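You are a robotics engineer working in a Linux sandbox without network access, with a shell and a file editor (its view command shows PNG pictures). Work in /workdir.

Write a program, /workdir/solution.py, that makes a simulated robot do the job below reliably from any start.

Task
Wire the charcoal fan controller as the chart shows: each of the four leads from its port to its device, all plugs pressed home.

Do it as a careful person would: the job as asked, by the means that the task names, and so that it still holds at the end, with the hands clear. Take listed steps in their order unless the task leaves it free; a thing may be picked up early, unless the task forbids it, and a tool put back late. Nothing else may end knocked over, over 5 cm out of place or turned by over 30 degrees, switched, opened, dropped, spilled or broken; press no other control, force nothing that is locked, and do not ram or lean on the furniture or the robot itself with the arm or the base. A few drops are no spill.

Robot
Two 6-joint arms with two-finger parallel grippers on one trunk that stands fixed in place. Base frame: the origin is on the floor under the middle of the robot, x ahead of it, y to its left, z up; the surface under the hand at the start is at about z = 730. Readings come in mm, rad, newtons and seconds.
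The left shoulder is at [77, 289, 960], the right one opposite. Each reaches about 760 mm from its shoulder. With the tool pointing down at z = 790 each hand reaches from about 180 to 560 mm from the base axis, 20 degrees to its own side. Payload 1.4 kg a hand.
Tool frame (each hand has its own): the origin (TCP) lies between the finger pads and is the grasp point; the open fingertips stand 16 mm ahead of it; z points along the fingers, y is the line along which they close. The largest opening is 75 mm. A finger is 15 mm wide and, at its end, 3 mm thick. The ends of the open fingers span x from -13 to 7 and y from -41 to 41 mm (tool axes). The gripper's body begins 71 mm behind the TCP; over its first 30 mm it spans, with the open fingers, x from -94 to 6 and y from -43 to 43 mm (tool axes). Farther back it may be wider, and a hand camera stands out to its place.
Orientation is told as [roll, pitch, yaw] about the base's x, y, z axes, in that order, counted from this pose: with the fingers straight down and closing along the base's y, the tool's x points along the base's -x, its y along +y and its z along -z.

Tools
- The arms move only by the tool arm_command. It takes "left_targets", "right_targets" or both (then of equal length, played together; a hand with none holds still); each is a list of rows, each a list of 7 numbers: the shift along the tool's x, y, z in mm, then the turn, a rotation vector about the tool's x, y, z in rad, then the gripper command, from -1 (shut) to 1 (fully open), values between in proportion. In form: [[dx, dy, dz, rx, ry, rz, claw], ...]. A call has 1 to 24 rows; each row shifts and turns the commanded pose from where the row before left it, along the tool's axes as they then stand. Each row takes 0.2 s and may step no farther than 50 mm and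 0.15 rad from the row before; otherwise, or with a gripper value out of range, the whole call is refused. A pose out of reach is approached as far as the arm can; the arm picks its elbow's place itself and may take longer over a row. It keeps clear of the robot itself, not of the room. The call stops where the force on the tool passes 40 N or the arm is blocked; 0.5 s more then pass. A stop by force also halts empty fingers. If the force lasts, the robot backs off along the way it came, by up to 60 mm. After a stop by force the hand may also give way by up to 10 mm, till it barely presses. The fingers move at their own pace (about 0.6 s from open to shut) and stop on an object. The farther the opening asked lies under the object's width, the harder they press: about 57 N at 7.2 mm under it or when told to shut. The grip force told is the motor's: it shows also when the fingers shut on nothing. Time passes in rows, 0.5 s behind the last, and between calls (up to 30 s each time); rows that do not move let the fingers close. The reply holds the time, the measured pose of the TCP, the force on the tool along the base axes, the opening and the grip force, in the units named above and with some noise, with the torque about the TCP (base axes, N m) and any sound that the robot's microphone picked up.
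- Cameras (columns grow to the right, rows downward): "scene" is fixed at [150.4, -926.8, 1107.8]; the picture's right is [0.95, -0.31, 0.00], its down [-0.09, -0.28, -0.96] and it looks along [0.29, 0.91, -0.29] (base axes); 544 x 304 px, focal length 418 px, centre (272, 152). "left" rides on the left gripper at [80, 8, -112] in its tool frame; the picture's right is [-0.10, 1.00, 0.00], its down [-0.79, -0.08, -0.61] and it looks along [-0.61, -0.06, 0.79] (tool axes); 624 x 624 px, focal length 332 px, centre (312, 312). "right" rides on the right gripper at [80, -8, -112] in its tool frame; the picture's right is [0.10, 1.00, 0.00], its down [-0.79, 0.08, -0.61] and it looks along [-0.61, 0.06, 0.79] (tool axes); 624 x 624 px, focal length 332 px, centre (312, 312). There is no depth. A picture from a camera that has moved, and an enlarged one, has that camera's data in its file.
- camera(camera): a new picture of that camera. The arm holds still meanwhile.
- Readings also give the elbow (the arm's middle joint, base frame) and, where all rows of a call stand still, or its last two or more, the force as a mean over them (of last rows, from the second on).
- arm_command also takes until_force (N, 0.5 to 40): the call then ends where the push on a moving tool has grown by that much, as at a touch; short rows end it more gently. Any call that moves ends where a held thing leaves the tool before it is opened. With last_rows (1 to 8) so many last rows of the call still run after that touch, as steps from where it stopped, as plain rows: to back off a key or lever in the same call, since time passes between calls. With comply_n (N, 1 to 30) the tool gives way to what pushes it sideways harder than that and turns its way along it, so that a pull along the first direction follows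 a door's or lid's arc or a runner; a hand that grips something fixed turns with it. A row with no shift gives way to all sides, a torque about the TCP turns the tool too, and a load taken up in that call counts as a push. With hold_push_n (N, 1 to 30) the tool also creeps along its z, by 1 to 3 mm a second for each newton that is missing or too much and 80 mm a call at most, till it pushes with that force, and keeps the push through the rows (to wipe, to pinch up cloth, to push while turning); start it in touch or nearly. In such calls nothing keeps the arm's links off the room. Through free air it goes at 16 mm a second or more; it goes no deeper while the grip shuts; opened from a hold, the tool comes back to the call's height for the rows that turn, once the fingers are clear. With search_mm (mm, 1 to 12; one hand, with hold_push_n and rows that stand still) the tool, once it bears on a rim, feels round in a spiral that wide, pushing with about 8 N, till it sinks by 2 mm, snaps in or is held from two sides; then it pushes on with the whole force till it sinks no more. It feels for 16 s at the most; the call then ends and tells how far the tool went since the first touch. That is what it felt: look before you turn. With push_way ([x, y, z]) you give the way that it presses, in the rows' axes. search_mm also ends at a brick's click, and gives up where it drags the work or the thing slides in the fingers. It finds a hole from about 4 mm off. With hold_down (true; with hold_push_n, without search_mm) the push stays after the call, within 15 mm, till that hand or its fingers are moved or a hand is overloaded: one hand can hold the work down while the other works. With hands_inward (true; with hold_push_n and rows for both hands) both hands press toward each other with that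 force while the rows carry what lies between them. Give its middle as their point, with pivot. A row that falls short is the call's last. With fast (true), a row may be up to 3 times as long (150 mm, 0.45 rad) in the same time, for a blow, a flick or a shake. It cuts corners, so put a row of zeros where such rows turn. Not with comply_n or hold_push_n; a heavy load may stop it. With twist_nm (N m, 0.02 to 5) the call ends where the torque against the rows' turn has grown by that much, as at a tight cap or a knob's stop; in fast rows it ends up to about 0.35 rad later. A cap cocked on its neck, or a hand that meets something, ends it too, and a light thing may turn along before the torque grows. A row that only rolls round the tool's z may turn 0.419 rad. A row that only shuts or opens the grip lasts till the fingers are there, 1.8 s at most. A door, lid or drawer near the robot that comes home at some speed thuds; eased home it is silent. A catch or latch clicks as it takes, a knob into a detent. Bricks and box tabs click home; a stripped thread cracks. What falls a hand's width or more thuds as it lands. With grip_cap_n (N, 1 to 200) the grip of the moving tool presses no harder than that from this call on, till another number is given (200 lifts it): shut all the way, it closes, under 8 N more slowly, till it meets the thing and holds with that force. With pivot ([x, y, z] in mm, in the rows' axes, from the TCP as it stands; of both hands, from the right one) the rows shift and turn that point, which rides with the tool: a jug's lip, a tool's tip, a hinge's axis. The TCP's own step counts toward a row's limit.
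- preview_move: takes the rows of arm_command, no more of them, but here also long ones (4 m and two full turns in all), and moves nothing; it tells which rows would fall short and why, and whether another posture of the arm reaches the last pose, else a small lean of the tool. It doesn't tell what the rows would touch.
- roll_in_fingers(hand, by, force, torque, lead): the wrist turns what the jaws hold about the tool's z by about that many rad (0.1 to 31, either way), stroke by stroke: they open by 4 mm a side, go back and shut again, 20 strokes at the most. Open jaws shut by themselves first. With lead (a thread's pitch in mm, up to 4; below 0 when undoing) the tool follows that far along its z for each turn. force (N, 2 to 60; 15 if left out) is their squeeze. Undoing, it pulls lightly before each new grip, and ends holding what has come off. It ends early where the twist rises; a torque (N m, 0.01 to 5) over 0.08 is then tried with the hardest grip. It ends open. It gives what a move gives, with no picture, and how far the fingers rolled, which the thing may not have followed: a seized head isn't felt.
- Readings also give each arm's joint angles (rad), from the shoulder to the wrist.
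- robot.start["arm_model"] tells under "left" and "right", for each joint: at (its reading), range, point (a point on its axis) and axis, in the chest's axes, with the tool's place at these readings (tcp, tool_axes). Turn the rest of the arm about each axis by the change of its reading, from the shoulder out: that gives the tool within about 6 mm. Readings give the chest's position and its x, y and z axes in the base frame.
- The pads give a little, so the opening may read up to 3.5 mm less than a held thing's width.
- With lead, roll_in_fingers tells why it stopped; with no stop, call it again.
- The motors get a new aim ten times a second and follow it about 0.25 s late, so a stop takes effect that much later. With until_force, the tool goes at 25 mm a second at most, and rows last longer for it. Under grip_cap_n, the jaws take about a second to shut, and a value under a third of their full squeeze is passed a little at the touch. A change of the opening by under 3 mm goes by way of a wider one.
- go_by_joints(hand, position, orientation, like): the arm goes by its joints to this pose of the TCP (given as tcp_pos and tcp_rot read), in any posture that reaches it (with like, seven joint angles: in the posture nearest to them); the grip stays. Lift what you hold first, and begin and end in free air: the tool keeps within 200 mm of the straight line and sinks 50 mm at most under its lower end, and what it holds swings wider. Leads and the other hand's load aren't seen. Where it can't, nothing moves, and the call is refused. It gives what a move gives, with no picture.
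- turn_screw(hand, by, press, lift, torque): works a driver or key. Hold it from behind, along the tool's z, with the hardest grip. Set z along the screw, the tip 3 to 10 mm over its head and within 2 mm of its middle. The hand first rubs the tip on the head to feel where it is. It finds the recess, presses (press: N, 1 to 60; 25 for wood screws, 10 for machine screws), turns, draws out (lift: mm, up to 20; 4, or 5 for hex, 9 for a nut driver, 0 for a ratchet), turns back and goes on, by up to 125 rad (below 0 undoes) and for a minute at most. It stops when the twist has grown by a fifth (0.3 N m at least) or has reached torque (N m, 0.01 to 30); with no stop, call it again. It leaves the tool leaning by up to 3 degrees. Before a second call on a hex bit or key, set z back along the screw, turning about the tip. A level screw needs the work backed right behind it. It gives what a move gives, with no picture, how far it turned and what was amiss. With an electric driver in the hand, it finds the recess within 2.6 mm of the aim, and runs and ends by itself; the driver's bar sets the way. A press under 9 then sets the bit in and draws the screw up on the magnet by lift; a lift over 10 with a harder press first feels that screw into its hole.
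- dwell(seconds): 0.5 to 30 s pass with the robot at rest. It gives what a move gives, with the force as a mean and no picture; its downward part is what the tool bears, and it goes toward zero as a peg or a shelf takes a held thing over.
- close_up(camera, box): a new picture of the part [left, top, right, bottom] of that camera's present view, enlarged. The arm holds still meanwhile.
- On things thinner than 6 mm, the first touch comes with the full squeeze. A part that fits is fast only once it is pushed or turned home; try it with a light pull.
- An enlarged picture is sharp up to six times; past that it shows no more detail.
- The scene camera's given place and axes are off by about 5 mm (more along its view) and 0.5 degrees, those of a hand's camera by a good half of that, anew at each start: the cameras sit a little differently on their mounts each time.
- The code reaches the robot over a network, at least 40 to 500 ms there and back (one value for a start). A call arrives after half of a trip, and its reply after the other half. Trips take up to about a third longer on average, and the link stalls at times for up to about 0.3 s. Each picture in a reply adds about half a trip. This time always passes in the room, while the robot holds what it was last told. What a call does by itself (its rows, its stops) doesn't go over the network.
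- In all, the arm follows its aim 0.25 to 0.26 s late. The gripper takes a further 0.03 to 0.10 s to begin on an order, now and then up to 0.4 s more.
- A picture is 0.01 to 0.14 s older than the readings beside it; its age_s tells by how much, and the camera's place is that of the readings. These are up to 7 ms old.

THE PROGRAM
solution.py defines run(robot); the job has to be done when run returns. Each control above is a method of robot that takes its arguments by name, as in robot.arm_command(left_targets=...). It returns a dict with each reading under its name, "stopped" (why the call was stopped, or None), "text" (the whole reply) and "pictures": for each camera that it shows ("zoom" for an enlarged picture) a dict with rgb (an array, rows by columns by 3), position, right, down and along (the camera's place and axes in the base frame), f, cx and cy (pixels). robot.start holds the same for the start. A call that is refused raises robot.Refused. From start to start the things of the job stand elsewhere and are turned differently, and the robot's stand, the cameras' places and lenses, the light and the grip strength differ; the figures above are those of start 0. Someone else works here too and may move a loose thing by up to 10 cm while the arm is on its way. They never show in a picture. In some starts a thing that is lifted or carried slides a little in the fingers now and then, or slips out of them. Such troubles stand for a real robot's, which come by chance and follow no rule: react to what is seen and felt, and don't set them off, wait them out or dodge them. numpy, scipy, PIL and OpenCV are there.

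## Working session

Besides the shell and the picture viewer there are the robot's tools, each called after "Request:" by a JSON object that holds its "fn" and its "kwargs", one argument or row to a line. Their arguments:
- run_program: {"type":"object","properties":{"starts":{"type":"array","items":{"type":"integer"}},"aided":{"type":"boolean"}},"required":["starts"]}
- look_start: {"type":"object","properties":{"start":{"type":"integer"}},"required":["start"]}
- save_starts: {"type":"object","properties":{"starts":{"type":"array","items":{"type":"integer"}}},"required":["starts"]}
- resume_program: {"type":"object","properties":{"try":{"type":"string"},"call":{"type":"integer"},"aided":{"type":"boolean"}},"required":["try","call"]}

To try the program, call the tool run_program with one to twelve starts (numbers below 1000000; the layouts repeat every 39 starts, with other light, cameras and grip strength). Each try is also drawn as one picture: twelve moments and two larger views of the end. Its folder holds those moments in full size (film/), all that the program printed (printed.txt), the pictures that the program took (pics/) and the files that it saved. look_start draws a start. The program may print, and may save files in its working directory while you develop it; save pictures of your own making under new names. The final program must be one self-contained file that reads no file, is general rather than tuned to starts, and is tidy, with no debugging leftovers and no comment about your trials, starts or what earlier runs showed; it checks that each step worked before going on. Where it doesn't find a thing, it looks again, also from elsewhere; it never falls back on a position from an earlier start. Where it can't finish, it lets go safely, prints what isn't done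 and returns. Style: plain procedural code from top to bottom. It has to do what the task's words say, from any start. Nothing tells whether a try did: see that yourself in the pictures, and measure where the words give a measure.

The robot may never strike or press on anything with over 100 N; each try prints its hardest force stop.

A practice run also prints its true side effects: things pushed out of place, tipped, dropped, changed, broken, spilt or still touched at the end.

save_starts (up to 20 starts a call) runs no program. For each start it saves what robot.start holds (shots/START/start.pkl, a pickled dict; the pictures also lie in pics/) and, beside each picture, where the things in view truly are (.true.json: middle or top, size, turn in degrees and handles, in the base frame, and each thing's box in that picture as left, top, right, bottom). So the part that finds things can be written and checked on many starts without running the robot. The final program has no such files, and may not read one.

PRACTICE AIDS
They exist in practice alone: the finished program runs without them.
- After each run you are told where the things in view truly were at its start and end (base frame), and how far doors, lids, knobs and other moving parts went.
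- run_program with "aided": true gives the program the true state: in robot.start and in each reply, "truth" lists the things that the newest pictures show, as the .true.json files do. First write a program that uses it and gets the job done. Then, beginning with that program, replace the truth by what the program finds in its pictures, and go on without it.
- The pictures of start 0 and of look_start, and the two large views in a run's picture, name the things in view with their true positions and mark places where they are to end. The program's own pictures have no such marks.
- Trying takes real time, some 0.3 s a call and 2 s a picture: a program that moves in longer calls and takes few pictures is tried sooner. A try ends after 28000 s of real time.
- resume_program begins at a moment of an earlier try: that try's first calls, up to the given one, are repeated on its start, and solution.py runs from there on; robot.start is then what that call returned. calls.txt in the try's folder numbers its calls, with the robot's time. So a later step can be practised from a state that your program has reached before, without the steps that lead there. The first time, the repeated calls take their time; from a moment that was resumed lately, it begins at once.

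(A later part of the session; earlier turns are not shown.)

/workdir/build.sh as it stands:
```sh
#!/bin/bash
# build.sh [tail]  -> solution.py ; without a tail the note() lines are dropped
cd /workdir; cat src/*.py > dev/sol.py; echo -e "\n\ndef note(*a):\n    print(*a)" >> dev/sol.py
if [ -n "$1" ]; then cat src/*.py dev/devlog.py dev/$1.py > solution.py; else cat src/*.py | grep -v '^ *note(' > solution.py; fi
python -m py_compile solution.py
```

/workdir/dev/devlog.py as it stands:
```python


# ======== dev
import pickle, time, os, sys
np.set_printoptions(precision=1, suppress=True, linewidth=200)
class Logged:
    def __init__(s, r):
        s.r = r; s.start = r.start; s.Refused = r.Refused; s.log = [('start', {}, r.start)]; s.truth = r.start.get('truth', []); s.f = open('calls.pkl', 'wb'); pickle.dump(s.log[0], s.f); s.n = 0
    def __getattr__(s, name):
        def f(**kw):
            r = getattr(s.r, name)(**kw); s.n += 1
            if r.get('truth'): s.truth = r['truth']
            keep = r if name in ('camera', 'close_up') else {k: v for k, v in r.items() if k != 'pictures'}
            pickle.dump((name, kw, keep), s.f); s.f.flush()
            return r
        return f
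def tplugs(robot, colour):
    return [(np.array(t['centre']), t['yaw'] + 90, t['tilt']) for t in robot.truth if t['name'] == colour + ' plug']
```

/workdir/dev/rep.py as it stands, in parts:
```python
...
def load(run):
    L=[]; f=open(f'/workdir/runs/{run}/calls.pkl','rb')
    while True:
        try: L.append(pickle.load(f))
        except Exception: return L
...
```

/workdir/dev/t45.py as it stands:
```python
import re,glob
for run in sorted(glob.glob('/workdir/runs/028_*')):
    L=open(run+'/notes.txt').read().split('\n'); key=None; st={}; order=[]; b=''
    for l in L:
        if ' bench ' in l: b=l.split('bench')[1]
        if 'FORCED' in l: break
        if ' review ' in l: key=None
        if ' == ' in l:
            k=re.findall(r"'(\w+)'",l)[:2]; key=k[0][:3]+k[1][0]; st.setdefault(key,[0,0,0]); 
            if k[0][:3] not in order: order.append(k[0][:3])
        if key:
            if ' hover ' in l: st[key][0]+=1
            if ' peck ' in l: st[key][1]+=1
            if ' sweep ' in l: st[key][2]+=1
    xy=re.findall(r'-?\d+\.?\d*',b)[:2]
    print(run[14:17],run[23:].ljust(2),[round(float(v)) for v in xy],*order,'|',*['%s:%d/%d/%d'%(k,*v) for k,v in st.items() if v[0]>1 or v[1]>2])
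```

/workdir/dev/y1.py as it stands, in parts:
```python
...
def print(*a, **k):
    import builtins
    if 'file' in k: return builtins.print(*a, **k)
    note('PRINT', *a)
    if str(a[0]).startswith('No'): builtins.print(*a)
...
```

Request:
{"fn": "run_program", "kwargs": {
  "starts": [46,40,43,47,49,57,59,63,64,66,75,77],
  "aided": true
}}

```text
start 46: the program ran to its end; ended at 894 s after 656 calls; force stops 0; side effects: none; picture: runs/030_start46/film.png
truly, at the start (base frame, mm): red lead middle [585.0, -246.0, 732.0]; red plug middle [729.0, -290.0, 736.0], turned -98.0 degrees; black lead middle [541.0, 407.0, 732.0]; black plug middle [686.0, 375.0, 736.0], turned -112.0 degrees; black plug middle [668.0, 330.0, 736.0], turned -112.0 degrees; yellow lead middle [451.0, -220.0, 733.0]; yellow plug middle [579.0, -137.0, 736.0], turned -82.0 degrees; yellow plug middle [585.0, -185.0, 736.0], turned -82.0 degrees; blue lead middle [330.0, 313.0, 732.0]; blue plug middle [466.0, 371.0, 736.0], turned -76.0 degrees; blue plug middle [477.0, 324.0, 736.0], turned -76.0 degrees
truly, at the end (base frame, mm): red lead middle [341.0, -32.0, 796.0]; red plug middle [480.0, -50.0, 771.0], turned -44.0 degrees; red plug middle [335.0, 80.0, 777.0], turned -29.0 degrees; black lead middle [361.0, 155.0, 797.0]; black plug middle [481.0, 190.0, 784.0], turned -106.0 degrees; black plug middle [335.0, 39.0, 779.0], turned 179.0 degrees; yellow lead middle [364.0, -98.0, 771.0]; yellow plug middle [335.0, 0.0, 777.0], turned -59.0 degrees; yellow plug middle [480.0, -140.0, 771.0], turned -105.0 degrees; blue lead middle [344.0, 71.0, 802.0]; blue plug middle [335.0, -40.0, 779.0], turned -135.0 degrees; blue plug middle [480.0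, 75.0, 779.0], turned -106.0 degrees

start 40: the program ran to its end; ended at 704 s after 494 calls; force stops 0; side effects: none; picture: runs/030_start40/film.png
truly, at the start (base frame, mm): red lead middle [294.0, -392.0, 734.0]; red plug middle [441.0, -422.0, 736.0], turned 80.0 degrees; red plug middle [420.0, -464.0, 736.0], turned 63.0 degrees; black lead middle [474.0, 201.0, 732.0]; yellow lead middle [380.0, -314.0, 732.0]; yellow plug middle [526.0, -274.0, 736.0], turned -83.0 degrees; yellow plug middle [529.0, -322.0, 736.0], turned -84.0 degrees; blue lead middle [402.0, 155.0, 733.0]; blue plug middle [532.0, 224.0, 736.0], turned -70.0 degrees; blue plug middle [548.0, 178.0, 736.0], turned -72.0 degrees; caddy knob middle [282.0, 615.0, 758.0], turned -90.0 degrees; table caddy middle [392.0, 655.0, 761.0], turned -90.0 degrees; wiring chart middle [696.0, -156.0, 863.0], turned -93.0 degrees
truly, at the end (base frame, mm): red lead middle [296.0, -122.0, 785.0]; red plug middle [430.0, -150.0, 771.0], turned 106.0 degrees; red plug middle [285.0, -20.0, 777.0], turned -89.0 degrees; black lead middle [303.0, 62.0, 787.0]; black plug middle [285.0, -60.0, 779.0], turned -15.0 degrees; black plug middle [430.0, 90.0, 783.0], turned -106.0 degrees; yellow lead middle [302.0, -220.0, 779.0]; yellow plug middle [430.0, -240.0, 771.0], turned -75.0 degrees; yellow plug middle [285.0, -100.0, 777.0], turned 13.0 degrees; blue lead middle [302.0, -25.0, 793.0]; blue plug middle [285.0, -140.0, 779.0], turned -135.0 degrees; blue plug middle [430.0, -25.0, 779.0], turned -105.0 degrees; table caddy middle [392.0, 655.0, 761.0], turned -90.0 degrees

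start 43: the program ran to its end; ended at 871 s after 603 calls; force stops 0; side effects: none; picture: runs/030_start43/film.png
truly, at the start (base frame, mm): red lead middle [446.0, -317.0, 733.0]; red plug middle [585.0, -375.0, 736.0], turned -123.0 degrees; red plug middle [559.0, -416.0, 736.0], turned -123.0 degrees; black lead middle [587.0, 229.0, 732.0]; black plug middle [724.0, 284.0, 736.0], turned -78.0 degrees; yellow lead middle [381.0, -247.0, 733.0]; yellow plug middle [531.0, -262.0, 736.0], turned -105.0 degrees; yellow plug middle [518.0, -308.0, 736.0], turned -106.0 degrees; blue lead middle [377.0, 276.0, 732.0]; blue plug middle [524.0, 265.0, 736.0], turned -104.0 degrees; blue plug middle [513.0, 218.0, 736.0], turned -104.0 degrees; caddy knob middle [332.0, 665.0, 758.0], turned -90.0 degrees; table caddy middle [442.0, 705.0, 761.0], turned -90.0 degrees
truly, at the end (base frame, mm): red lead middle [347.0, -85.0, 789.0]; red plug middle [480.0, -100.0, 771.0], turned -74.0 degrees; red plug middle [335.0, 30.0, 777.0], turned -45.0 degrees; black lead middle [377.0, 83.0, 805.0]; black plug middle [480.0, 140.0, 783.0], turned 74.0 degrees; black plug middle [335.0, -10.0, 779.0], turned -180.0 degrees; yellow lead middle [360.0, -171.0, 782.0]; yellow plug middle [480.0, -190.0, 771.0], turned -74.0 degrees; yellow plug middle [335.0, -50.0, 777.0], turned -44.0 degrees; blue lead middle [384.0, 46.0, 818.0]; blue plug middle [480.0, 25.0, 779.0], turned -46.0 degrees; blue plug middle [335.0, -90.0, 779.0], turned -75.0 degrees; table caddy middle [442.0, 705.0, 761.0], turned -90.0 degrees

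start 47: the program ran to its end; ended at 851 s after 592 calls; force stops 0; side effects: none; picture: runs/030_start47/film.png
truly, at the start (base frame, mm): red lead middle [455.0, -345.0, 732.0]; red plug middle [591.0, -281.0, 736.0], turned -74.0 degrees; red plug middle [604.0, -327.0, 736.0], turned -74.0 degrees; black lead middle [418.0, 502.0, 732.0]; black plug middle [567.0, 534.0, 736.0], turned -106.0 degrees; black plug middle [553.0, 488.0, 736.0], turned -106.0 degrees; yellow lead middle [517.0, -170.0, 732.0]; yellow plug middle [630.0, -71.0, 736.0], turned -60.0 degrees; yellow plug middle [654.0, -112.0, 736.0], turned -60.0 degrees; blue lead middle [535.0, 319.0, 732.0]; blue plug middle [666.0, 388.0, 736.0], turned -72.0 degrees; blue plug middle [681.0, 342.0, 736.0], turned -72.0 degrees; caddy knob middle [382.0, 765.0, 758.0], turned -90.0 degrees; table caddy middle [492.0, 805.0, 761.0], turned -90.0 degrees
truly, at the end (base frame, mm): red lead middle [391.0, 16.0, 800.0]; red plug middle [530.0, 0.0, 771.0], turned -74.0 degrees; black lead middle [390.0, 146.0, 793.0]; black plug middle [385.0, 90.0, 779.0], turned -76.0 degrees; black plug middle [529.0, 240.0, 784.0], turned -106.0 degrees; yellow lead middle [393.0, -4.0, 802.0]; yellow plug middle [530.0, -90.0, 771.0], turned -74.0 degrees; blue lead middle [376.0, 91.0, 806.0]; blue plug middle [530.0, 125.0, 779.0], turned -75.0 degrees; blue plug middle [385.0, 10.0, 779.0], turned 164.0 degrees

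start 49: the program ran to its end; ended at 849 s after 554 calls; force stops 0; side effects: none; picture: runs/030_start49/film.png
truly, at the start (base frame, mm): red lead middle [448.0, -272.0, 732.0]; red plug middle [591.0, -318.0, 736.0], turned -117.0 degrees; red plug middle [569.0, -361.0, 736.0], turned -117.0 degrees; black lead middle [485.0, 337.0, 732.0]; black plug middle [618.0, 300.0, 736.0], turned -99.0 degrees; black plug middle [611.0, 252.0, 736.0], turned -99.0 degrees; yellow lead middle [418.0, -127.0, 733.0]; yellow plug middle [565.0, -135.0, 736.0], turned -108.0 degrees; yellow plug middle [550.0, -181.0, 736.0], turned -108.0 degrees; blue lead middle [312.0, 314.0, 732.0]; blue plug middle [455.0, 277.0, 736.0], turned -95.0 degrees; caddy knob middle [282.0, 715.0, 758.0], turned -90.0 degrees; table caddy middle [392.0, 755.0, 761.0], turned -90.0 degrees
truly, at the end (base frame, mm): red lead middle [310.0, -44.0, 779.0]; red plug middle [430.0, -50.0, 771.0], turned -75.0 degrees; black lead middle [304.0, 160.0, 790.0]; black plug middle [285.0, 39.0, 780.0], turned -165.0 degrees; black plug middle [430.0, 190.0, 783.0], turned -105.0 degrees; yellow lead middle [318.0, -136.0, 781.0]; yellow plug middle [285.0, 0.0, 777.0], turned 148.0 degrees; yellow plug middle [430.0, -140.0, 771.0], turned -104.0 degrees; blue lead middle [301.0, 74.0, 793.0]; blue plug middle [284.0, -40.0, 780.0], turned -121.0 degrees; blue plug middle [430.0, 75.0, 779.0], turned -106.0 degrees; table caddy middle [392.0, 755.0, 761.0], turned -90.0 degrees

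start 57: the program ran to its end; ended at 826 s after 626 calls; force stops 0; side effects: none; picture: runs/030_start57/film.png
truly, at the start (base frame, mm): red lead middle [419.0, -324.0, 733.0]; red plug middle [567.0, -318.0, 736.0], turned -94.0 degrees; red plug middle [565.0, -366.0, 736.0], turned -98.0 degrees; black lead middle [532.0, 346.0, 732.0]; black plug middle [660.0, 421.0, 736.0], turned -69.0 degrees; black plug middle [677.0, 376.0, 736.0], turned -69.0 degrees; yellow lead middle [469.0, -250.0, 734.0]; yellow plug middle [612.0, -197.0, 736.0], turned -78.0 degrees; yellow plug middle [617.0, -245.0, 736.0], turned -79.0 degrees; blue lead middle [457.0, 238.0, 732.0]; caddy knob middle [432.0, 715.0, 758.0], turned -90.0 degrees
truly, at the end (base frame, mm): red lead middle [444.0, -39.0, 787.0]; red plug middle [580.0, -50.0, 771.0], turned -73.0 degrees; black lead middle [442.0, 143.0, 793.0]; black plug middle [435.0, 40.0, 779.0], turned -76.0 degrees; black plug middle [580.0, 190.0, 783.0], turned -106.0 degrees; yellow lead middle [470.0, -82.0, 763.0]; yellow plug middle [435.0, 0.0, 777.0], turned -73.0 degrees; yellow plug middle [580.0, -140.0, 771.0], turned -105.0 degrees; blue lead middle [440.0, 64.0, 798.0]; blue plug middle [435.0, -40.0, 779.0], turned -76.0 degrees; blue plug middle [580.0, 75.0, 779.0], turned -106.0 degrees

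start 59: the program ran to its end; ended at 838 s after 648 calls; force stops 0; side effects: none; picture: runs/030_start59/film.png
truly, at the start (base frame, mm): red lead middle [613.0, -319.0, 732.0]; red plug middle [745.0, -247.0, 736.0], turned -71.0 degrees; red plug middle [761.0, -292.0, 736.0], turned -71.0 degrees; black lead middle [539.0, 329.0, 732.0]; black plug middle [668.0, 405.0, 736.0], turned -67.0 degrees; black plug middle [681.0, 359.0, 736.0], turned -71.0 degrees; yellow lead middle [500.0, -222.0, 732.0]; yellow plug middle [644.0, -167.0, 736.0], turned -91.0 degrees; yellow plug middle [643.0, -215.0, 736.0], turned -91.0 degrees; blue lead middle [451.0, 297.0, 734.0]; blue plug middle [594.0, 305.0, 736.0], turned -82.0 degrees; blue plug middle [596.0, 263.0, 736.0], turned -94.0 degrees; caddy knob middle [382.0, 715.0, 758.0], turned -90.0 degrees
truly, at the end (base frame, mm): red lead middle [389.0, -27.0, 796.0]; red plug middle [530.0, -50.0, 771.0], turned -104.0 degrees; red plug middle [385.0, 80.0, 777.0], turned -104.0 degrees; black lead middle [397.0, 146.0, 795.0]; black plug middle [385.0, 40.0, 779.0], turned 44.0 degrees; black plug middle [531.0, 190.0, 783.0], turned -106.0 degrees; yellow lead middle [407.0, -67.0, 781.0]; yellow plug middle [385.0, 0.0, 777.0], turned -74.0 degrees; yellow plug middle [530.0, -140.0, 771.0], turned -105.0 degrees; blue lead middle [388.0, 64.0, 801.0]; blue plug middle [385.0, -40.0, 779.0], turned -76.0 degrees; blue plug middle [530.0, 75.0, 779.0], turned -106.0 degrees

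start 63: the program ran to its end; ended at 705 s after 538 calls; force stops 0; side effects: none; picture: runs/030_start63/film.png
truly, at the start (base frame, mm): red lead middle [341.0, -379.0, 732.0]; red plug middle [488.0, -346.0, 736.0], turned -86.0 degrees; red plug middle [491.0, -394.0, 736.0], turned -86.0 degrees; black lead middle [396.0, 398.0, 732.0]; black plug middle [545.0, 369.0, 736.0], turned -129.0 degrees; black plug middle [515.0, 332.0, 736.0], turned -129.0 degrees; yellow lead middle [427.0, -259.0, 732.0]; yellow plug middle [579.0, -278.0, 736.0], turned -122.0 degrees; yellow plug middle [554.0, -319.0, 736.0], turned -122.0 degrees; blue lead middle [512.0, 213.0, 732.0]; blue plug middle [646.0, 187.0, 736.0], turned -96.0 degrees; blue plug middle [641.0, 139.0, 736.0], turned -96.0 degrees; caddy knob middle [332.0, 665.0, 758.0], turned -90.0 degrees; table caddy middle [442.0, 705.0, 761.0], turned -90.0 degrees
truly, at the end (base frame, mm): red lead middle [344.0, -88.0, 796.0]; red plug middle [480.0, -100.0, 771.0], turned -74.0 degrees; red plug middle [335.0, 30.0, 777.0], turned -89.0 degrees; black lead middle [343.0, 97.0, 798.0]; black plug middle [335.0, -10.0, 779.0], turned -136.0 degrees; black plug middle [480.0, 140.0, 783.0], turned -106.0 degrees; yellow lead middle [349.0, -155.0, 774.0]; yellow plug middle [480.0, -190.0, 771.0], turned -105.0 degrees; yellow plug middle [335.0, -50.0, 777.0], turned -179.0 degrees; blue lead middle [354.0, 27.0, 784.0]; blue plug middle [335.0, -90.0, 779.0], turned 165.0 degrees; blue plug middle [480.0, 25.0, 779.0], turned -105.0 degrees; caddy knob middle [332.0, 665.0, 758.0], turned -90.0 degrees; table caddy middle [442.0, 705.0, 761.0], turned -90.0 degrees

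start 64: the program ran to its end; ended at 667 s after 532 calls; force stops 0; side effects: none; picture: runs/030_start64/film.png
truly, at the start (base frame, mm): red lead middle [419.0, -250.0, 733.0]; red plug middle [568.0, -250.0, 736.0], turned -101.0 degrees; red plug middle [563.0, -298.0, 736.0], turned -97.0 degrees; black lead middle [427.0, 505.0, 732.0]; black plug middle [575.0, 519.0, 736.0], turned -94.0 degrees; black plug middle [571.0, 471.0, 736.0], turned -94.0 degrees; yellow lead middle [492.0, -210.0, 734.0]; yellow plug middle [611.0, -121.0, 736.0], turned -70.0 degrees; yellow plug middle [636.0, -163.0, 736.0], turned -61.0 degrees; blue lead middle [474.0, 373.0, 732.0]; blue plug middle [619.0, 403.0, 736.0], turned -88.0 degrees; blue plug middle [621.0, 355.0, 736.0], turned -88.0 degrees; wiring chart middle [761.0, 90.0, 863.0], turned -89.0 degrees
truly, at the end (base frame, mm): red lead middle [352.0, 1.0, 797.0]; red plug middle [480.0, 0.0, 771.0], turned -79.0 degrees; red plug middle [335.0, 130.0, 777.0], turned -59.0 degrees; black lead middle [349.0, 196.0, 782.0]; black plug middle [335.0, 90.0, 779.0], turned 14.0 degrees; black plug middle [480.0, 240.0, 783.0], turned -106.0 degrees; yellow lead middle [355.0, -34.0, 783.0]; yellow plug middle [480.0, -90.0, 771.0], turned -105.0 degrees; yellow plug middle [335.0, 50.0, 777.0], turned -59.0 degrees; blue lead middle [349.0, 121.0, 795.0]; blue plug middle [335.0, 10.0, 779.0], turned -121.0 degrees; blue plug middle [480.0, 125.0, 779.0], turned -106.0 degrees

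start 66: the program ran to its end; ended at 1026 s after 675 calls; force stops 0; side effects: none; picture: runs/030_start66/film.png
truly, at the start (base frame, mm): red lead middle [488.0, -285.0, 732.0]; red plug middle [638.0, -273.0, 736.0], turned -95.0 degrees; red plug middle [634.0, -321.0, 736.0], turned -95.0 degrees; black lead middle [437.0, 324.0, 732.0]; black plug middle [558.0, 376.0, 736.0], turned -53.0 degrees; black plug middle [587.0, 337.0, 736.0], turned -53.0 degrees; yellow lead middle [294.0, -332.0, 733.0]; yellow plug middle [437.0, -288.0, 736.0], turned -82.0 degrees; yellow plug middle [444.0, -335.0, 736.0], turned -82.0 degrees; blue lead middle [333.0, 269.0, 732.0]; blue plug middle [481.0, 259.0, 736.0], turned -103.0 degrees; blue plug middle [470.0, 212.0, 736.0], turned -103.0 degrees; caddy knob middle [282.0, 665.0, 758.0], turned -90.0 degrees; table caddy middle [392.0, 705.0, 761.0], turned -90.0 degrees
truly, at the end (base frame, mm): red lead middle [312.0, -93.0, 782.0]; red plug middle [285.0, 30.0, 777.0], turned 15.0 degrees; red plug middle [430.0, -100.0, 771.0], turned -78.0 degrees; black lead middle [304.0, 109.0, 790.0]; black plug middle [285.0, -10.0, 779.0], turned -150.0 degrees; black plug middle [430.0, 140.0, 783.0], turned -105.0 degrees; yellow lead middle [318.0, -196.0, 778.0]; yellow plug middle [285.0, -50.0, 777.0], turned 15.0 degrees; yellow plug middle [430.0, -190.0, 771.0], turned -41.0 degrees; blue lead middle [302.0, 28.0, 794.0]; blue plug middle [285.0, -90.0, 779.0], turned -150.0 degrees; blue plug middle [430.0, 25.0, 779.0], turned -106.0 degrees; caddy knob middle [282.0, 665.0, 758.0], turned -90.0 degrees; table caddy middle [392.0, 705.0, 761.0], turned -90.0 degrees

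start 75: the program ran to its end; ended at 871 s after 569 calls; force stops 0; side effects: none; picture: runs/030_start75/film.png
truly, at the start (base frame, mm): red lead middle [494.0, -443.0, 709.0]; red plug middle [595.0, -343.0, 736.0], turned -51.0 degrees; red plug middle [626.0, -381.0, 736.0], turned -52.0 degrees; black lead middle [405.0, 490.0, 736.0]; black plug middle [546.0, 448.0, 736.0], turned -118.0 degrees; black plug middle [523.0, 405.0, 736.0], turned -118.0 degrees; yellow lead middle [506.0, -205.0, 733.0]; yellow plug middle [624.0, -120.0, 736.0], turned -102.0 degrees; yellow plug middle [614.0, -167.0, 736.0], turned -102.0 degrees; blue lead middle [533.0, 342.0, 732.0]; blue plug middle [671.0, 288.0, 736.0], turned -121.0 degrees; blue plug middle [646.0, 247.0, 736.0], turned -121.0 degrees
truly, at the end (base frame, mm): red lead middle [404.0, -20.0, 792.0]; red plug middle [530.0, -50.0, 771.0], turned -134.0 degrees; black lead middle [379.0, 111.0, 796.0]; black plug middle [385.0, 40.0, 779.0], turned -76.0 degrees; black plug middle [530.0, 190.0, 783.0], turned -106.0 degrees; yellow lead middle [406.0, -96.0, 769.0]; yellow plug middle [530.0, -140.0, 771.0], turned -107.0 degrees; blue lead middle [383.0, 60.0, 782.0]; blue plug middle [530.0, 75.0, 779.0], turned -76.0 degrees; blue plug middle [385.0, -40.0, 779.0], turned 79.0 degrees

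start 77: the program ran to its end; ended at 723 s after 528 calls; force stops 0; side effects: none; picture: runs/030_start77/film.png
truly, at the start (base frame, mm): red lead middle [482.0, -234.0, 732.0]; red plug middle [628.0, -197.0, 736.0], turned -85.0 degrees; red plug middle [632.0, -245.0, 736.0], turned -85.0 degrees; black lead middle [336.0, 392.0, 732.0]; black plug middle [478.0, 432.0, 736.0], turned -84.0 degrees; black plug middle [483.0, 384.0, 736.0], turned -84.0 degrees; yellow lead middle [452.0, -148.0, 732.0]; yellow plug middle [601.0, -110.0, 736.0], turned -107.0 degrees; yellow plug middle [587.0, -156.0, 736.0], turned -107.0 degrees; blue lead middle [421.0, 349.0, 732.0]; blue plug middle [564.0, 394.0, 736.0], turned -109.0 degrees; blue plug middle [549.0, 349.0, 736.0], turned -109.0 degrees; caddy knob middle [282.0, 765.0, 758.0], turned -90.0 degrees; table caddy middle [392.0, 805.0, 761.0], turned -90.0 degrees
truly, at the end (base frame, mm): red lead middle [298.0, 16.0, 786.0]; red plug middle [430.0, 0.0, 771.0], turned -105.0 degrees; red plug middle [285.0, 130.0, 777.0], turned -60.0 degrees; black lead middle [302.0, 208.0, 794.0]; black plug middle [285.0, 90.0, 779.0], turned -151.0 degrees; black plug middle [430.0, 240.0, 783.0], turned -106.0 degrees; yellow lead middle [304.0, -67.0, 775.0]; yellow plug middle [430.0, -90.0, 771.0], turned -76.0 degrees; yellow plug middle [285.0, 50.0, 778.0], turned -31.0 degrees; blue lead middle [308.0, 134.0, 786.0]; blue plug middle [285.0, 10.0, 779.0], turned -151.0 degrees; blue plug middle [430.0, 125.0, 779.0], turned -76.0 degrees
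```

```bash
cd /workdir/dev; python t43.py $(cd ../runs; ls -d 030_*) 2>&1 | cut -c1-90; sed -i 's/028_/030_/' t45.py; python t45.py | cut -d'|' -f2 | tr '\n' '|'; echo; grep PRINT ../runs/030_*/notes.txt | grep -v "All four" | cut -c13-; grep -c '!!' ../runs/030_*/notes.txt | cut -d: -f2 | tr '\n' ' '; grep -c ' felt ' ../runs/030_*/notes.txt | cut -d: -f2 | tr '\n' ' '
```

```text
030_start40 rev [485] | end t704 +0 +0 +0 +0 -0 -0 -0 -0 | PRINT All four leads are conne
030_start43 rev [592] | end t871 +0 +0 +0 +0 -0 -0 -0 -0 | PRINT All four leads are conne
030_start46 rev [645] | end t894 +0 +0 +0 +1 -0 -0 -0 -0 | PRINT All four leads are conne
030_start47 rev [579] | end t850 +0 +0 +0 +1 -0 -0 -0 -0 | PRINT All four leads are conne
030_start49 rev [545] | end t849 +0 +0 +0 +0 -0 -0 +1 +1 | PRINT All four leads are conne
030_start57 rev [546] | end t825 +0 +0 +0 +0 -0 -0 -0 -0 | PRINT All four leads are conne
030_start59 rev [591] | end t838 +0 +0 +0 +0 -0 -0 -0 -0 | PRINT All four leads are conne
030_start63 rev [527] | end t705 +0 +0 +0 +0 -0 -0 -0 -0 | PRINT All four leads are conne
030_start64 rev [521] | end t667 +0 +0 +0 +0 -0 -0 -0 -0 | PRINT All four leads are conne
030_start66 rev [622] | end t1026 +0 +0 +0 +0 -0 -0 -0 -0 | PRINT All four leads are conne
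030_start75 rev [558] | end t871 +0 +0 +0 +0 -0 -0 -0 -0 | PRINT All four leads are conne
030_start77 rev [505] | end t723 +0 +0 +0 +0 -0 +1 -0 -0 | PRINT All four leads are conne
 blup:3/2/2| yelp:2/7/0| yelp:2/3/0|| blup:3/3/2|||| redd:2/6/0|| yelp:1/3/0 blup:2/1/1||
start47/notes.txt:87 PRINT right hand, plug_in: the fingers did not close on the plug
start63/notes.txt:324 PRINT left hand, plug_in: the plug did not swing round as it should
start63/notes.txt:329 PRINT left hand, let_go: a move was out of reach
start63/notes.txt:368 PRINT left hand, plug_in: the fingers did not close on the plug
start66/notes.txt:357 PRINT right hand, plug_in: no plug could be taken
start75/notes.txt:346 PRINT left hand, plug_in: stopped in row 7 (left hand): the held thing left the tool; the commanded pose is now the measured one
0 1 0 6 0 0 1 1 0 1 1 1 0 0 0 0 0 1 1 0 0 1 0 0 
```

```bash
cd /workdir/dev; python - <<'E'
from rep import *
for run,name in (('030_start46','black'),('030_start47','black'),('030_start49','blue'),('030_start49','black'),('030_start77','yellow'),('030_start40','black')):
    seen={}
    for n,k,r in load(run):
        for x in r.get('truth') or []:
            if x['name']==name+' plug' and x['tilt']<15: seen[round(x['centre'][0]/30)]=x
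    print(run[4:],name,[(x['centre'],x['tilt'],x['foot_top_z']) for x in list(seen.values())][:3])
E
```

```text
start46 black [([395.0, 110.0, 772.0], 14, [748.0, 796.0]), ([481.0, 190.0, 784.0], 1, [761.0, 806.0]), ([335.0, 39.0, 779.0], 3, [756.0, 803.0])]
start47 black [([447.0, 176.0, 782.0], 2, [759.0, 805.0]), ([529.0, 240.0, 784.0], 3, [761.0, 807.0]), ([385.0, 90.0, 779.0], 0, [756.0, 802.0])]
start49 blue [([344.0, 111.0, 774.0], 0, [751.0, 797.0]), ([346.0, 126.0, 783.0], 1, [760.0, 806.0]), ([430.0, 75.0, 779.0], 0, [756.0, 802.0])]
start49 black [([344.0, 127.0, 779.0], 11, [756.0, 803.0]), ([430.0, 190.0, 783.0], 1, [760.0, 806.0]), ([285.0, 39.0, 780.0], 3, [757.0, 803.0])]
start77 yellow [([344.0, -34.0, 777.0], 5, [752.0, 803.0]), ([430.0, -90.0, 771.0], 0, [746.0, 796.0]), ([285.0, 50.0, 778.0], 1, [752.0, 803.0])]
start40 black [([343.0, 11.0, 770.0], 0, [747.0, 793.0]), ([348.0, 27.0, 781.0], 1, [758.0, 804.0]), ([430.0, 90.0, 783.0], 0, [760.0, 806.0])]
```

View /workdir/runs/030_start49/film.png

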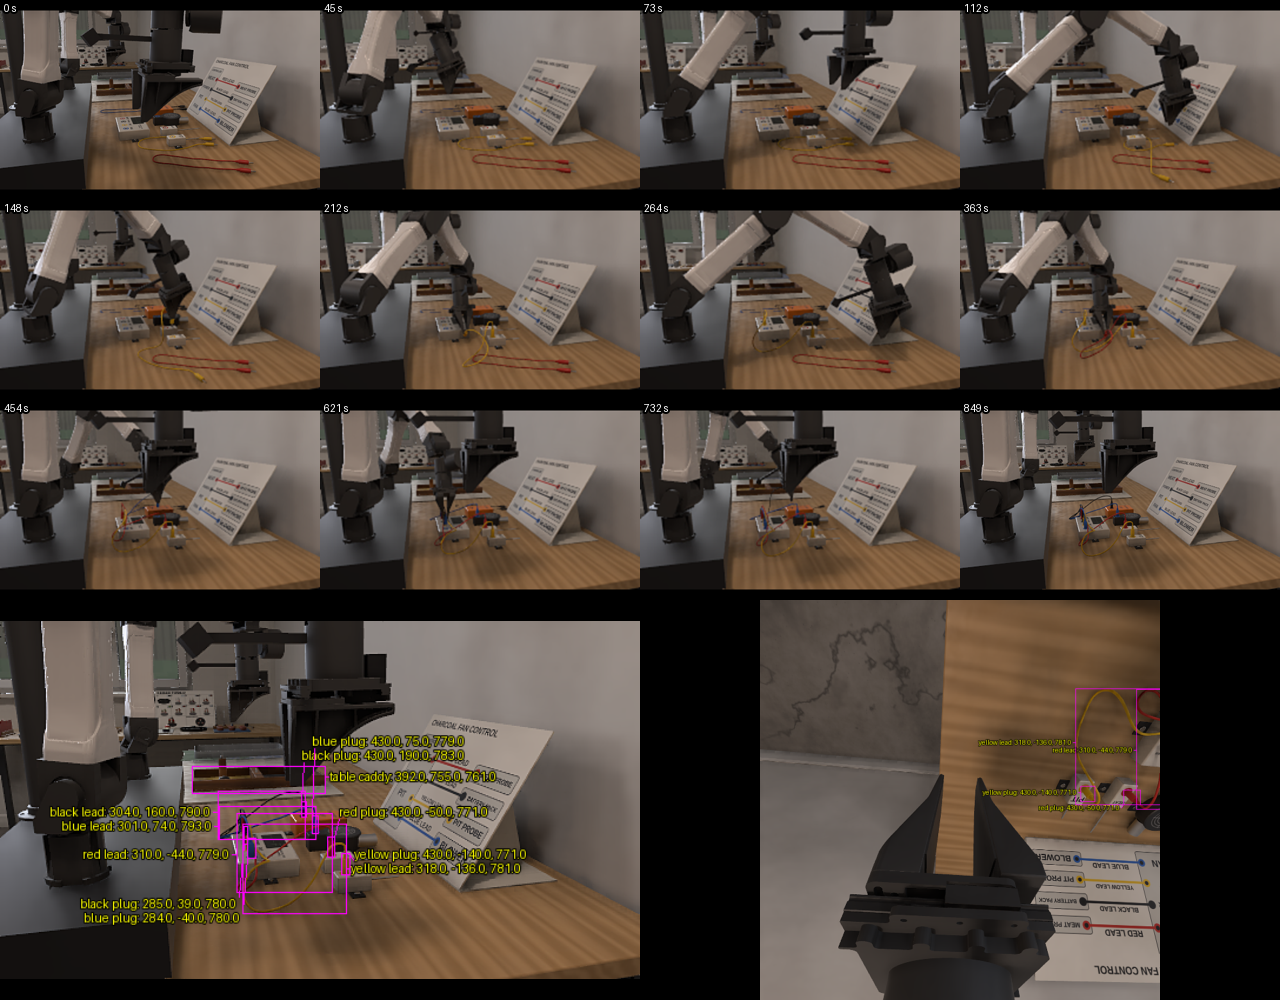

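```bash
cd /workdir; ./build.sh; wc solution.py; python -m py_compile solution.py && echo ok; grep -n "note(" solution.py | head; diff -r src dev/src_030 && echo same
```

```text
 1596 10290 79955 solution.py
ok
same
```

```bash
cd /workdir; sed -n 1,420p solution.py
```

```text
"""Wire the charcoal fan controller: every lead joins the port and the device of its own colour.

The arms first calibrate themselves on the coloured rings round the sockets. Each plug is then
picked up by its rear end, swivelled between the fingers against the controller's side so that its
pin can point down, guided into its socket by the hand camera and pressed home.
Lengths are in mm; poses are 4 x 4 matrices in the base frame.
"""
import itertools
from contextlib import suppress
from types import SimpleNamespace

import cv2
import numpy as np
from scipy.optimize import least_squares
from scipy.spatial.transform import Rotation

COLOURS = ("red", "black", "yellow", "blue")
JOINTS = [0, 1, 3, 4, 5, 6]
UP = np.array([0.0, 0.0, 1.0])
TOOL_DOWN = np.diag([-1.0, 1.0, -1.0])
TABLE_Z, TRAVEL_Z = 730.0, 880.0
TIME_ALLOWED = 3600.0       # seconds, after which no further plug is begun

# The parts. Boxes are (near, far, right, left), counted from the row of ports or from the device's socket.
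CONTROLLER_BOX, CONTROLLER_HEIGHT = (-27, 83, -83, 83), 36.0
DEVICE_BOXES = dict(red=[(-20, 46, -20, 20)], yellow=[(-20, 46, -20, 20)], black=[(-28, 112, -44, 42)],
                    blue=[(-18, 20, -22, 22), (12, 140, -52, 48)])
NEEDLE_BOXES = dict(red=[(46, 146, -4, 4)], yellow=[(46, 106, -4, 4)], black=[], blue=[])
CHART_FOOT, CHART_SLOPE = 282.0, 0.72       # the chart leans back behind the devices
SOCKET_Z = TABLE_Z + CONTROLLER_HEIGHT
RING_RADII = (6.4, 10.55)
PLUG_RADIUS, BODY_LENGTH, BOOT_LENGTH, CABLE_RADIUS, LEAD_LENGTH = 6.27, 26.5, 9.5, 1.8, 530.0
PIN_LENGTH = dict(red=14.0, yellow=14.0, black=10.0, blue=10.0)
FLUSH = 1.1                 # the widest gap that shows under a plug that is home

# The arms and hands.
MODEL_DOUBT = np.array([[8, 10, 12, 60, 60, 60],                    # joint offsets (mrad)
                        [2.5, 2.5, 2.5, 4, 4, 4],                   # camera mount (mm, mrad)
                        [30, 30, 30, 2, 2, 0.1]])                   # arm base (mm, mrad)
FRICTION_LAG = np.array([4.5, 13.0, 8.0, 6.0, 7.0, 7.0]) / 1000     # rad by which a joint trails its command
STIFFNESS = np.array([80, 80, 80, 10, 10, 10]) * 1000.0             # N mm per rad of each joint
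PLATFORM_FRONT, PLATFORM_TOP = 170.0, 856.0                         # with the distance that the arms keep from it
FINGERTIP = np.array([6.5, 0.0, 16.0])                              # the corner that meets the table
FINGER_HULLS = (                                                    # x, distance from the pad, z
    np.array([[5.5, 0, 15.7], [5.5, 3.3, 15.7], [-6.5, 0, 16.5], [7, 7.5, -5], [-20, 0, -2], [7, 0, -5]]),
    np.array([[7, 7.5, -5], [-20, 0, -2], [7, 0, -5], [7, 22, -46], [7, 25, -64], [7, 0, -64], [-75, 0, -60]]))


class Trouble(Exception):
    """A step did not work and has to be begun again."""


class Stopped(Trouble):
    """The robot stopped a move, at a force or because a held thing left the fingers."""


class OutOfReach(Trouble):
    """The robot cut a move short, to keep within its joints' range and clear of itself."""


# ---------------------------------------------------------------- geometry

def unit(vector):
    return vector / np.linalg.norm(vector, axis=-1, keepdims=True)


def level(angle):
    """The level unit vector with this bearing in degrees."""
    return np.stack([np.cos(np.radians(angle)), np.sin(np.radians(angle)), 0.0 * angle], -1)


def bearing(vector):
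    return np.degrees(np.arctan2(vector[1], vector[0]))


def wrap(angle):
    return (angle + 180) % 360 - 180


def turn(rotvec):
    return Rotation.from_rotvec(rotvec).as_matrix()


def frame(rotation, position):
    pose = np.zeros(np.shape(position)[:-1] + (4, 4))
    pose[..., :3, :3], pose[..., :3, 3], pose[..., 3, 3] = rotation, position, 1
    return pose


def apply(pose, points):
    return np.asarray(points, float) @ pose[:3, :3].T + pose[:3, 3]


def shifted(pose, step):
    return frame(pose[:3, :3], pose[:3, 3] + step)


def turned(pose, rotvec, centre):
    return frame(turn(rotvec) @ pose[:3, :3], centre + turn(rotvec) @ (pose[:3, 3] - centre))


def difference(pose, origin):
    """Shift and rotation vector that lead from origin to pose, in base axes."""
    rotation = pose[..., :3, :3] @ np.swapaxes(origin[..., :3, :3], -1, -2)
    return np.concatenate([pose[..., :3, 3] - origin[..., :3, 3], Rotation.from_matrix(rotation).as_rotvec()], -1)


def tool_pose(place, yaw, tilt, roll=0.0, point=(0, 0, 0)):
    """The pose that has the tool's `point` at `place`; a positive tilt swings the fingers away from the camera."""
    rotation = Rotation.from_euler("ZYX", [yaw, -tilt, roll], degrees=True).as_matrix() @ TOOL_DOWN
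    return frame(rotation, np.asarray(place, float) - rotation @ np.asarray(point, float))


# ---------------------------------------------------------------- arms

def make_arm(robot, name):
    model, start = robot.start["arm_model"][name], robot.start
    chest = frame(np.array(start["chest axes"]).T, start["chest position"])
    home = chest @ frame(Rotation.from_matrix(np.array(model["tool_axes"]).T).as_matrix(), model["tcp"])
    arm = SimpleNamespace(
        robot=robot, name=name, side=1 if name == "left" else -1, home=home,
        at=np.array(model["at"])[JOINTS], limits=np.array(model["range"])[JOINTS],
        point=apply(chest, np.array(model["point"])[JOINTS]),
        axis=unit(np.array(model["axis"])[JOINTS] @ chest[:3, :3].T),
        base=np.eye(4), offset=np.zeros(6), bias=np.zeros(6), whites=[],
        opening=start[name + "_opening"], claw=1.0, reply=start, heard="", held=None)
    arm.q, arm.aim = arm.at.copy(), home
    arm.told_mount = np.linalg.inv(home) @ told_camera(start["pictures"][name])
    arm.mount, arm.f = arm.told_mount, start["pictures"][name]["f"]
    return arm


def forward(arm, q):
    pose = arm.home
    for k in range(5, -1, -1):
        rotation = turn(np.multiply.outer(q[..., k] - arm.at[k], arm.axis[k]))
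        pose = frame(rotation, arm.point[k] - rotation @ arm.point[k]) @ pose
    return pose


def jacobian(arm, q):
    return difference(forward(arm, q + 1e-5 * np.eye(6)), forward(arm, q)).T / 1e-5


def inverse(arm, pose):
    """Joint angles for a pose, or None if it is out of reach."""
    q = arm.at.copy()
    for _ in range(25):
        step = np.linalg.solve(jacobian(arm, q), difference(pose, forward(arm, q)))
        q += step * min(1.0, 0.5 / (np.abs(step).max() + 1e-12))
        q[2] = max(q[2], 0.3)
        if np.abs(step).max() < 1e-6:
            return q
    return None


def calibrated(arm, q):
    """Where the tool truly is at these joint readings."""
    return arm.base @ forward(arm, q + arm.offset)


def motor_angles(arm, pose):
    """The joint readings at which the tool is truly at this pose."""
    q = inverse(arm, np.linalg.inv(arm.base) @ pose)
    if q is None:
        raise Trouble("a pose is out of reach")
    return q - arm.offset


def hand_points(opening):
    """Points that fill the fingers and the space between them, the gripper's body and the camera."""
    points = [[x, y, z] for x in np.linspace(-94, 6, 7) for y in np.linspace(-43, 43, 7) for z in (-71, -101)]
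    points += [[x, y, z] for x, z in ((97, -99), (111, -117), (77, -143), (63, -125), (80, -112))
               for y in (-30, -10, 10, 30)]
    for z in np.r_[16.5:-20:-5, -25:-65:-8]:
        far = np.interp(z, [-62, -3, 16.5], [-76, -20, -6.5])
        half = opening / 2 + np.interp(z, [-62, -46, -3, 16.5], [25, 22, 7.5, 3.3])
        points += [[x, y, z] for x in np.linspace(far, 7, 5) for y in np.linspace(-half, half, 7)]
    return np.array(points)


def clear_of_robot(arm, aim):
    """Whether this aim of the motors keeps the hand off the robot's platform and the arms' bases."""
    x, y, z = apply(aim, hand_points(30)).T
    from_base = np.hypot(x - arm.point[0, 0], np.abs(y) - abs(arm.point[0, 1]))
    return not (((x < PLATFORM_FRONT) & (z < PLATFORM_TOP)) | ((from_base < 85) & (z < arm.point[1, 2] + 70))).any()


def reachable(arm, pose, margin=0.05):
    try:
        q = motor_angles(arm, pose)
    except Trouble:
        return False
    return bool(q[2] > 0.45 + 2 * margin and (q > arm.limits[:, 0] + margin).all()
                and (q < arm.limits[:, 1] - margin).all() and clear_of_robot(arm, forward(arm, q)))


def within_reach(arm, pose, most=90):
    """The pose, shifted toward the shoulder or away from it as little as is needed to reach it, or None."""
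    inward = unit((arm.point[0] - pose[:3, 3]) * [1, 1, 0])
    poses = (shifted(pose, inward * step) for step in sorted(range(most, -most - 1, -15), key=abs))
    return next((pose for pose in poses if reachable(arm, pose)), None)


def where(arm):
    return calibrated(arm, arm.q)


def take_reply(arm, reply):
    rotation = Rotation.from_euler("xyz", reply[arm.name + "_tcp_rot"]).as_matrix() @ TOOL_DOWN
    q = inverse(arm, frame(rotation, reply[arm.name + "_tcp_pos"]))
    arm.q = np.array(reply[arm.name + "_joint angles"])[JOINTS] if q is None else q
    arm.opening, arm.reply = reply[arm.name + "_opening"], reply
    arm.heard += str(reply.get("heard") or "")


def run_rows(arm, aims, step, **options):
    """Run the motors' aim through these poses, until the robot stops or shortens a row."""
    rows, poses = [], [arm.aim]
    for aim in aims:
        gap = difference(aim, poses[-1])
        count = max(1, int(np.ceil(max(np.linalg.norm(gap[:3]) / step, np.linalg.norm(gap[3:]) / 0.13))))
        for _ in range(count):
            axes = poses[-1][:3, :3]
            rows.append([*(gap[:3] @ axes / count).tolist(), *(gap[3:] @ axes / count).tolist(), arm.claw])
            poses.append(frame(turn(gap[3:] / count) @ axes, poses[-1][:3, 3] + gap[:3] / count))
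    for first in range(0, len(rows), 24):
        take_reply(arm, arm.robot.arm_command(**{arm.name + "_targets": rows[first:first + 24]}, **options))
        arm.aim = forward(arm, arm.q) if arm.reply["stopped"] else poses[min(first + 24, len(rows))]
        if arm.reply["stopped"] or "out of reach" in arm.reply["text"]:
            return False
    return True


def send(arm, aims, step=40.0, **options):
    """Run the motors' aim through these poses. After a shortened row it is unknown, and is read anew in free air."""
    if run_rows(arm, aims, step, **options):
        return
    if arm.reply["stopped"]:
        raise Stopped(arm.reply["stopped"])
    run_rows(arm, [shifted(forward(arm, arm.q), UP * 40)], 20)
    arm.aim = forward(arm, arm.q + arm.bias)
    raise OutOfReach("a move was out of reach")


def aim_for(arm, pose, force=(0, 0, 0), point=(0, 0, 0), lead=0.0):
    """The motors' aim that holds the tool at this pose while its `point` pushes with this force."""
    q = motor_angles(arm, pose)
    wrench = np.r_[force, np.cross(pose[:3, :3] @ point, force)]
    return forward(arm, q + arm.bias + lead + jacobian(arm, q).T @ wrench / STIFFNESS)


def move(arm, *poses, step=40.0):
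    """Go through calibrated poses along straight lines."""
    send(arm, [aim_for(arm, pose) for pose in poses], step)


def step_to(arm, pose, step=15.0, force=(0, 0, 0), point=(0, 0, 0)):
    """A short move that allows for the joints' friction. Returns what the moved joints still lack."""
    goal = motor_angles(arm, pose)
    gap = goal - arm.q
    send(arm, [aim_for(arm, pose, force, point, FRICTION_LAG * np.clip(gap / 0.002, -1, 1))], step)
    return (np.abs(gap) > 0.002) * (goal - arm.q)


def settle(arm, pose, tolerance=1.0, point=(0, 0, 0), tries=4):
    """Bring the tool's `point` to its place at this pose, in free air."""
    for _ in range(tries):
        arm.bias = arm.bias + 0.6 * step_to(arm, pose)
        if np.linalg.norm(apply(where(arm), point) - apply(pose, point)) < tolerance:
            break


def claw_for(opening):
    return float(np.clip(opening / 37.5 - 1, -1, 1))


def set_grip(arm, opening, force=200):
    arm.claw = claw_for(opening)
    with suppress(Stopped):     # a thin thing that the pads rebound from is taken for lost
        send(arm, [arm.aim], grip_cap_n=force)


def let_go(arm, opening=24):
    """Open the fingers a little and draw them back from what they held."""
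    set_grip(arm, opening)
    here = where(arm)
    away = (within_reach(arm, shifted(here, UP * up - here[:3, 2] * back)) for up, back in ((0, 35), (60, 60)))
    move(arm, *[pose for pose in away if pose is not None], step=15)


def way_to(arm, pose):
    """Poses that lead there at a height that clears the equipment, with each joint going straight to its end."""
    ends = [within_reach(arm, shifted(end, UP * max(0, TRAVEL_Z - end[2, 3]))) for end in (where(arm), pose)]
    ends = [end for end in ends if end is not None]
    if len(ends) == 2:
        first, last = (motor_angles(arm, end) for end in ends)
        count = int(np.abs(last - first).max() / 0.7) + 2
        between = calibrated(arm, np.linspace(first, last, count)[1:-1]) if count > 2 else []
        lowest = min(end[2, 3] for end in ends)
        ends[1:1] = [shifted(mid, UP * max(0, lowest - mid[2, 3])) for mid in between]
    return ends + [pose]


def travel(arm, pose, step=40.0):
    """Go to a pose over the equipment, and rest there until the soft arm has stopped swinging."""
    try:
        move(arm, *way_to(arm, pose), pose, pose, pose, step=step)
    except OutOfReach:
        move(arm, *way_to(arm, pose), pose, pose, pose, step=step)


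def park(arm):
    travel(arm, tool_pose([290, arm.side * 400, 990], 0, 0))


# ---------------------------------------------------------------- pictures

def told_camera(picture):
    axes = Rotation.from_matrix(np.array([picture["right"], picture["down"], picture["along"]]).T)
    return frame(axes.as_matrix(), picture["position"])


def shoot(arm, box=None):
    """A picture of the hand camera, or of a part of its view, with the calibrated poses of camera and tool."""
    if box is None:
        picture = arm.robot.camera(camera=arm.name)["pictures"][arm.name]
    else:
        picture = arm.robot.close_up(camera=arm.name, box=[int(edge) for edge in box])["pictures"]["zoom"]
    q = inverse(arm, told_camera(picture) @ np.linalg.inv(arm.told_mount))
    view = SimpleNamespace(arm=arm, q=arm.q if q is None else q, opening=arm.opening, f=picture["f"],
                           rgb=picture["rgb"].astype(np.float32),
                           centre=np.array([picture["cx"], picture["cy"]]) - 0.5)
    place_view(view)
    return view


def place_view(view):
    view.tool = calibrated(view.arm, view.q)
    view.camera = view.tool @ view.arm.mount


def project(view, points):
    local = (np.asarray(points, float) - view.camera[:3, 3]) @ view.camera[:3, :3]
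    return view.centre + view.f * local[..., :2] / np.maximum(local[..., 2:], 1.0)


def rays(view, pixels):
    flat = (np.asarray(pixels, float) - view.centre) / view.f
    return unit(np.concatenate([flat, np.ones_like(flat[..., :1])], -1) @ view.camera[:3, :3].T)


def at_height(view, pixels, height):
    ray = rays(view, pixels)
    return view.camera[:3, 3] + ray * (height - view.camera[2, 3]) / ray[..., 2:]


def sample(view, image, points, border=cv2.BORDER_CONSTANT):
    """The image's values at a two-dimensional array of points in space; by default zero outside the picture."""
    pixels = project(view, points).astype(np.float32)
    return cv2.remap(image, pixels[..., 0], pixels[..., 1], cv2.INTER_LINEAR, borderMode=border)


def clear_of_hand(view, margin=1.5):
    """1 where the picture shows the room, 0 where it shows the hand itself."""
    mask = np.ones(view.rgb.shape[:2], np.float32)
    hulls = [hull * [1, sign, 1] + [0, sign * view.opening / 2, 0] for hull in FINGER_HULLS for sign in (1, -1)]
    hulls.append(np.array([[x, y, z] for x in (8, -90) for y in (-150, 150) for z in (-58, -100)]))
    for hull in hulls:
        outline = cv2.convexHull(project(view, apply(view.tool, hull)).astype(np.float32))
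        cv2.fillConvexPoly(mask, np.round(outline).astype(np.int32), 0)
    size = 2 * int(round(margin * view.f / 140)) + 1
    return cv2.erode(mask, np.ones((size, size), np.uint8))


def grid(low, high, height, pitch=1.0):
    x, y = np.meshgrid(np.arange(low[0], high[0], pitch), np.arange(low[1], high[1], pitch), indexing="ij")
    return np.stack([x, y, np.full_like(x, height)], -1)


def view_pose(target, yaw, tilt, roll, distance):
    """A pose from which the hand camera has the target in the part of its view that the fingers leave free."""
    return tool_pose(target, yaw, tilt, roll, point=np.array([80, 0, -112]) + distance * np.array([-0.33, 0, 0.94]))


def shoot_at(arm, places, span):
    """An enlarged picture round one or more places, at least `span` pixels of the whole view wide."""
    camera = SimpleNamespace(camera=where(arm) @ arm.mount, f=arm.f, centre=np.array([312, 312]))
    pixels = project(camera, np.reshape(places, (-1, 3)))
    span = int(np.clip(np.ptp(pixels, axis=0).max() + 50, span, 300))
    corner = np.clip((pixels.min(0) + pixels.max(0) - span) / 2, 0, 624 - span)
    return shoot(arm, [*corner, *(corner + span)])


def look_at(arm, target, distance, yaw, tilts=(-10, 0, 10, 20, 30)):
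    """Bring the hand camera to look at a place, with the first tilt that is in reach. Returns whether it could."""
    for tilt in tilts:
        pose = within_reach(arm, view_pose(target, yaw, tilt, 0, distance), 90 if tilt == tilts[-1] else 15)
        if pose is not None and pose[0, 3] > 230:
            travel(arm, pose)
            return True
    return False


# ---------------------------------------------------------------- sockets and calibration

def band(inner, outer):
    span = np.arange(-np.ceil(outer) - 1, np.ceil(outer) + 2)
    radius = np.hypot(span[:, None], span)
    kernel = np.clip(radius - inner + 0.5, 0, 1) * np.clip(outer - radius + 0.5, 0, 1)
    return (kernel / kernel.sum()).astype(np.float32)


def name_colour(ring, ground):
    red, green, _ = ring / (ground + 1)
    if ring[2] > 1.25 * ring[0]:
        return "blue"
    if green > 0.67:
        return "yellow"
    return "red" if red > 1.4 * green else "black"
```

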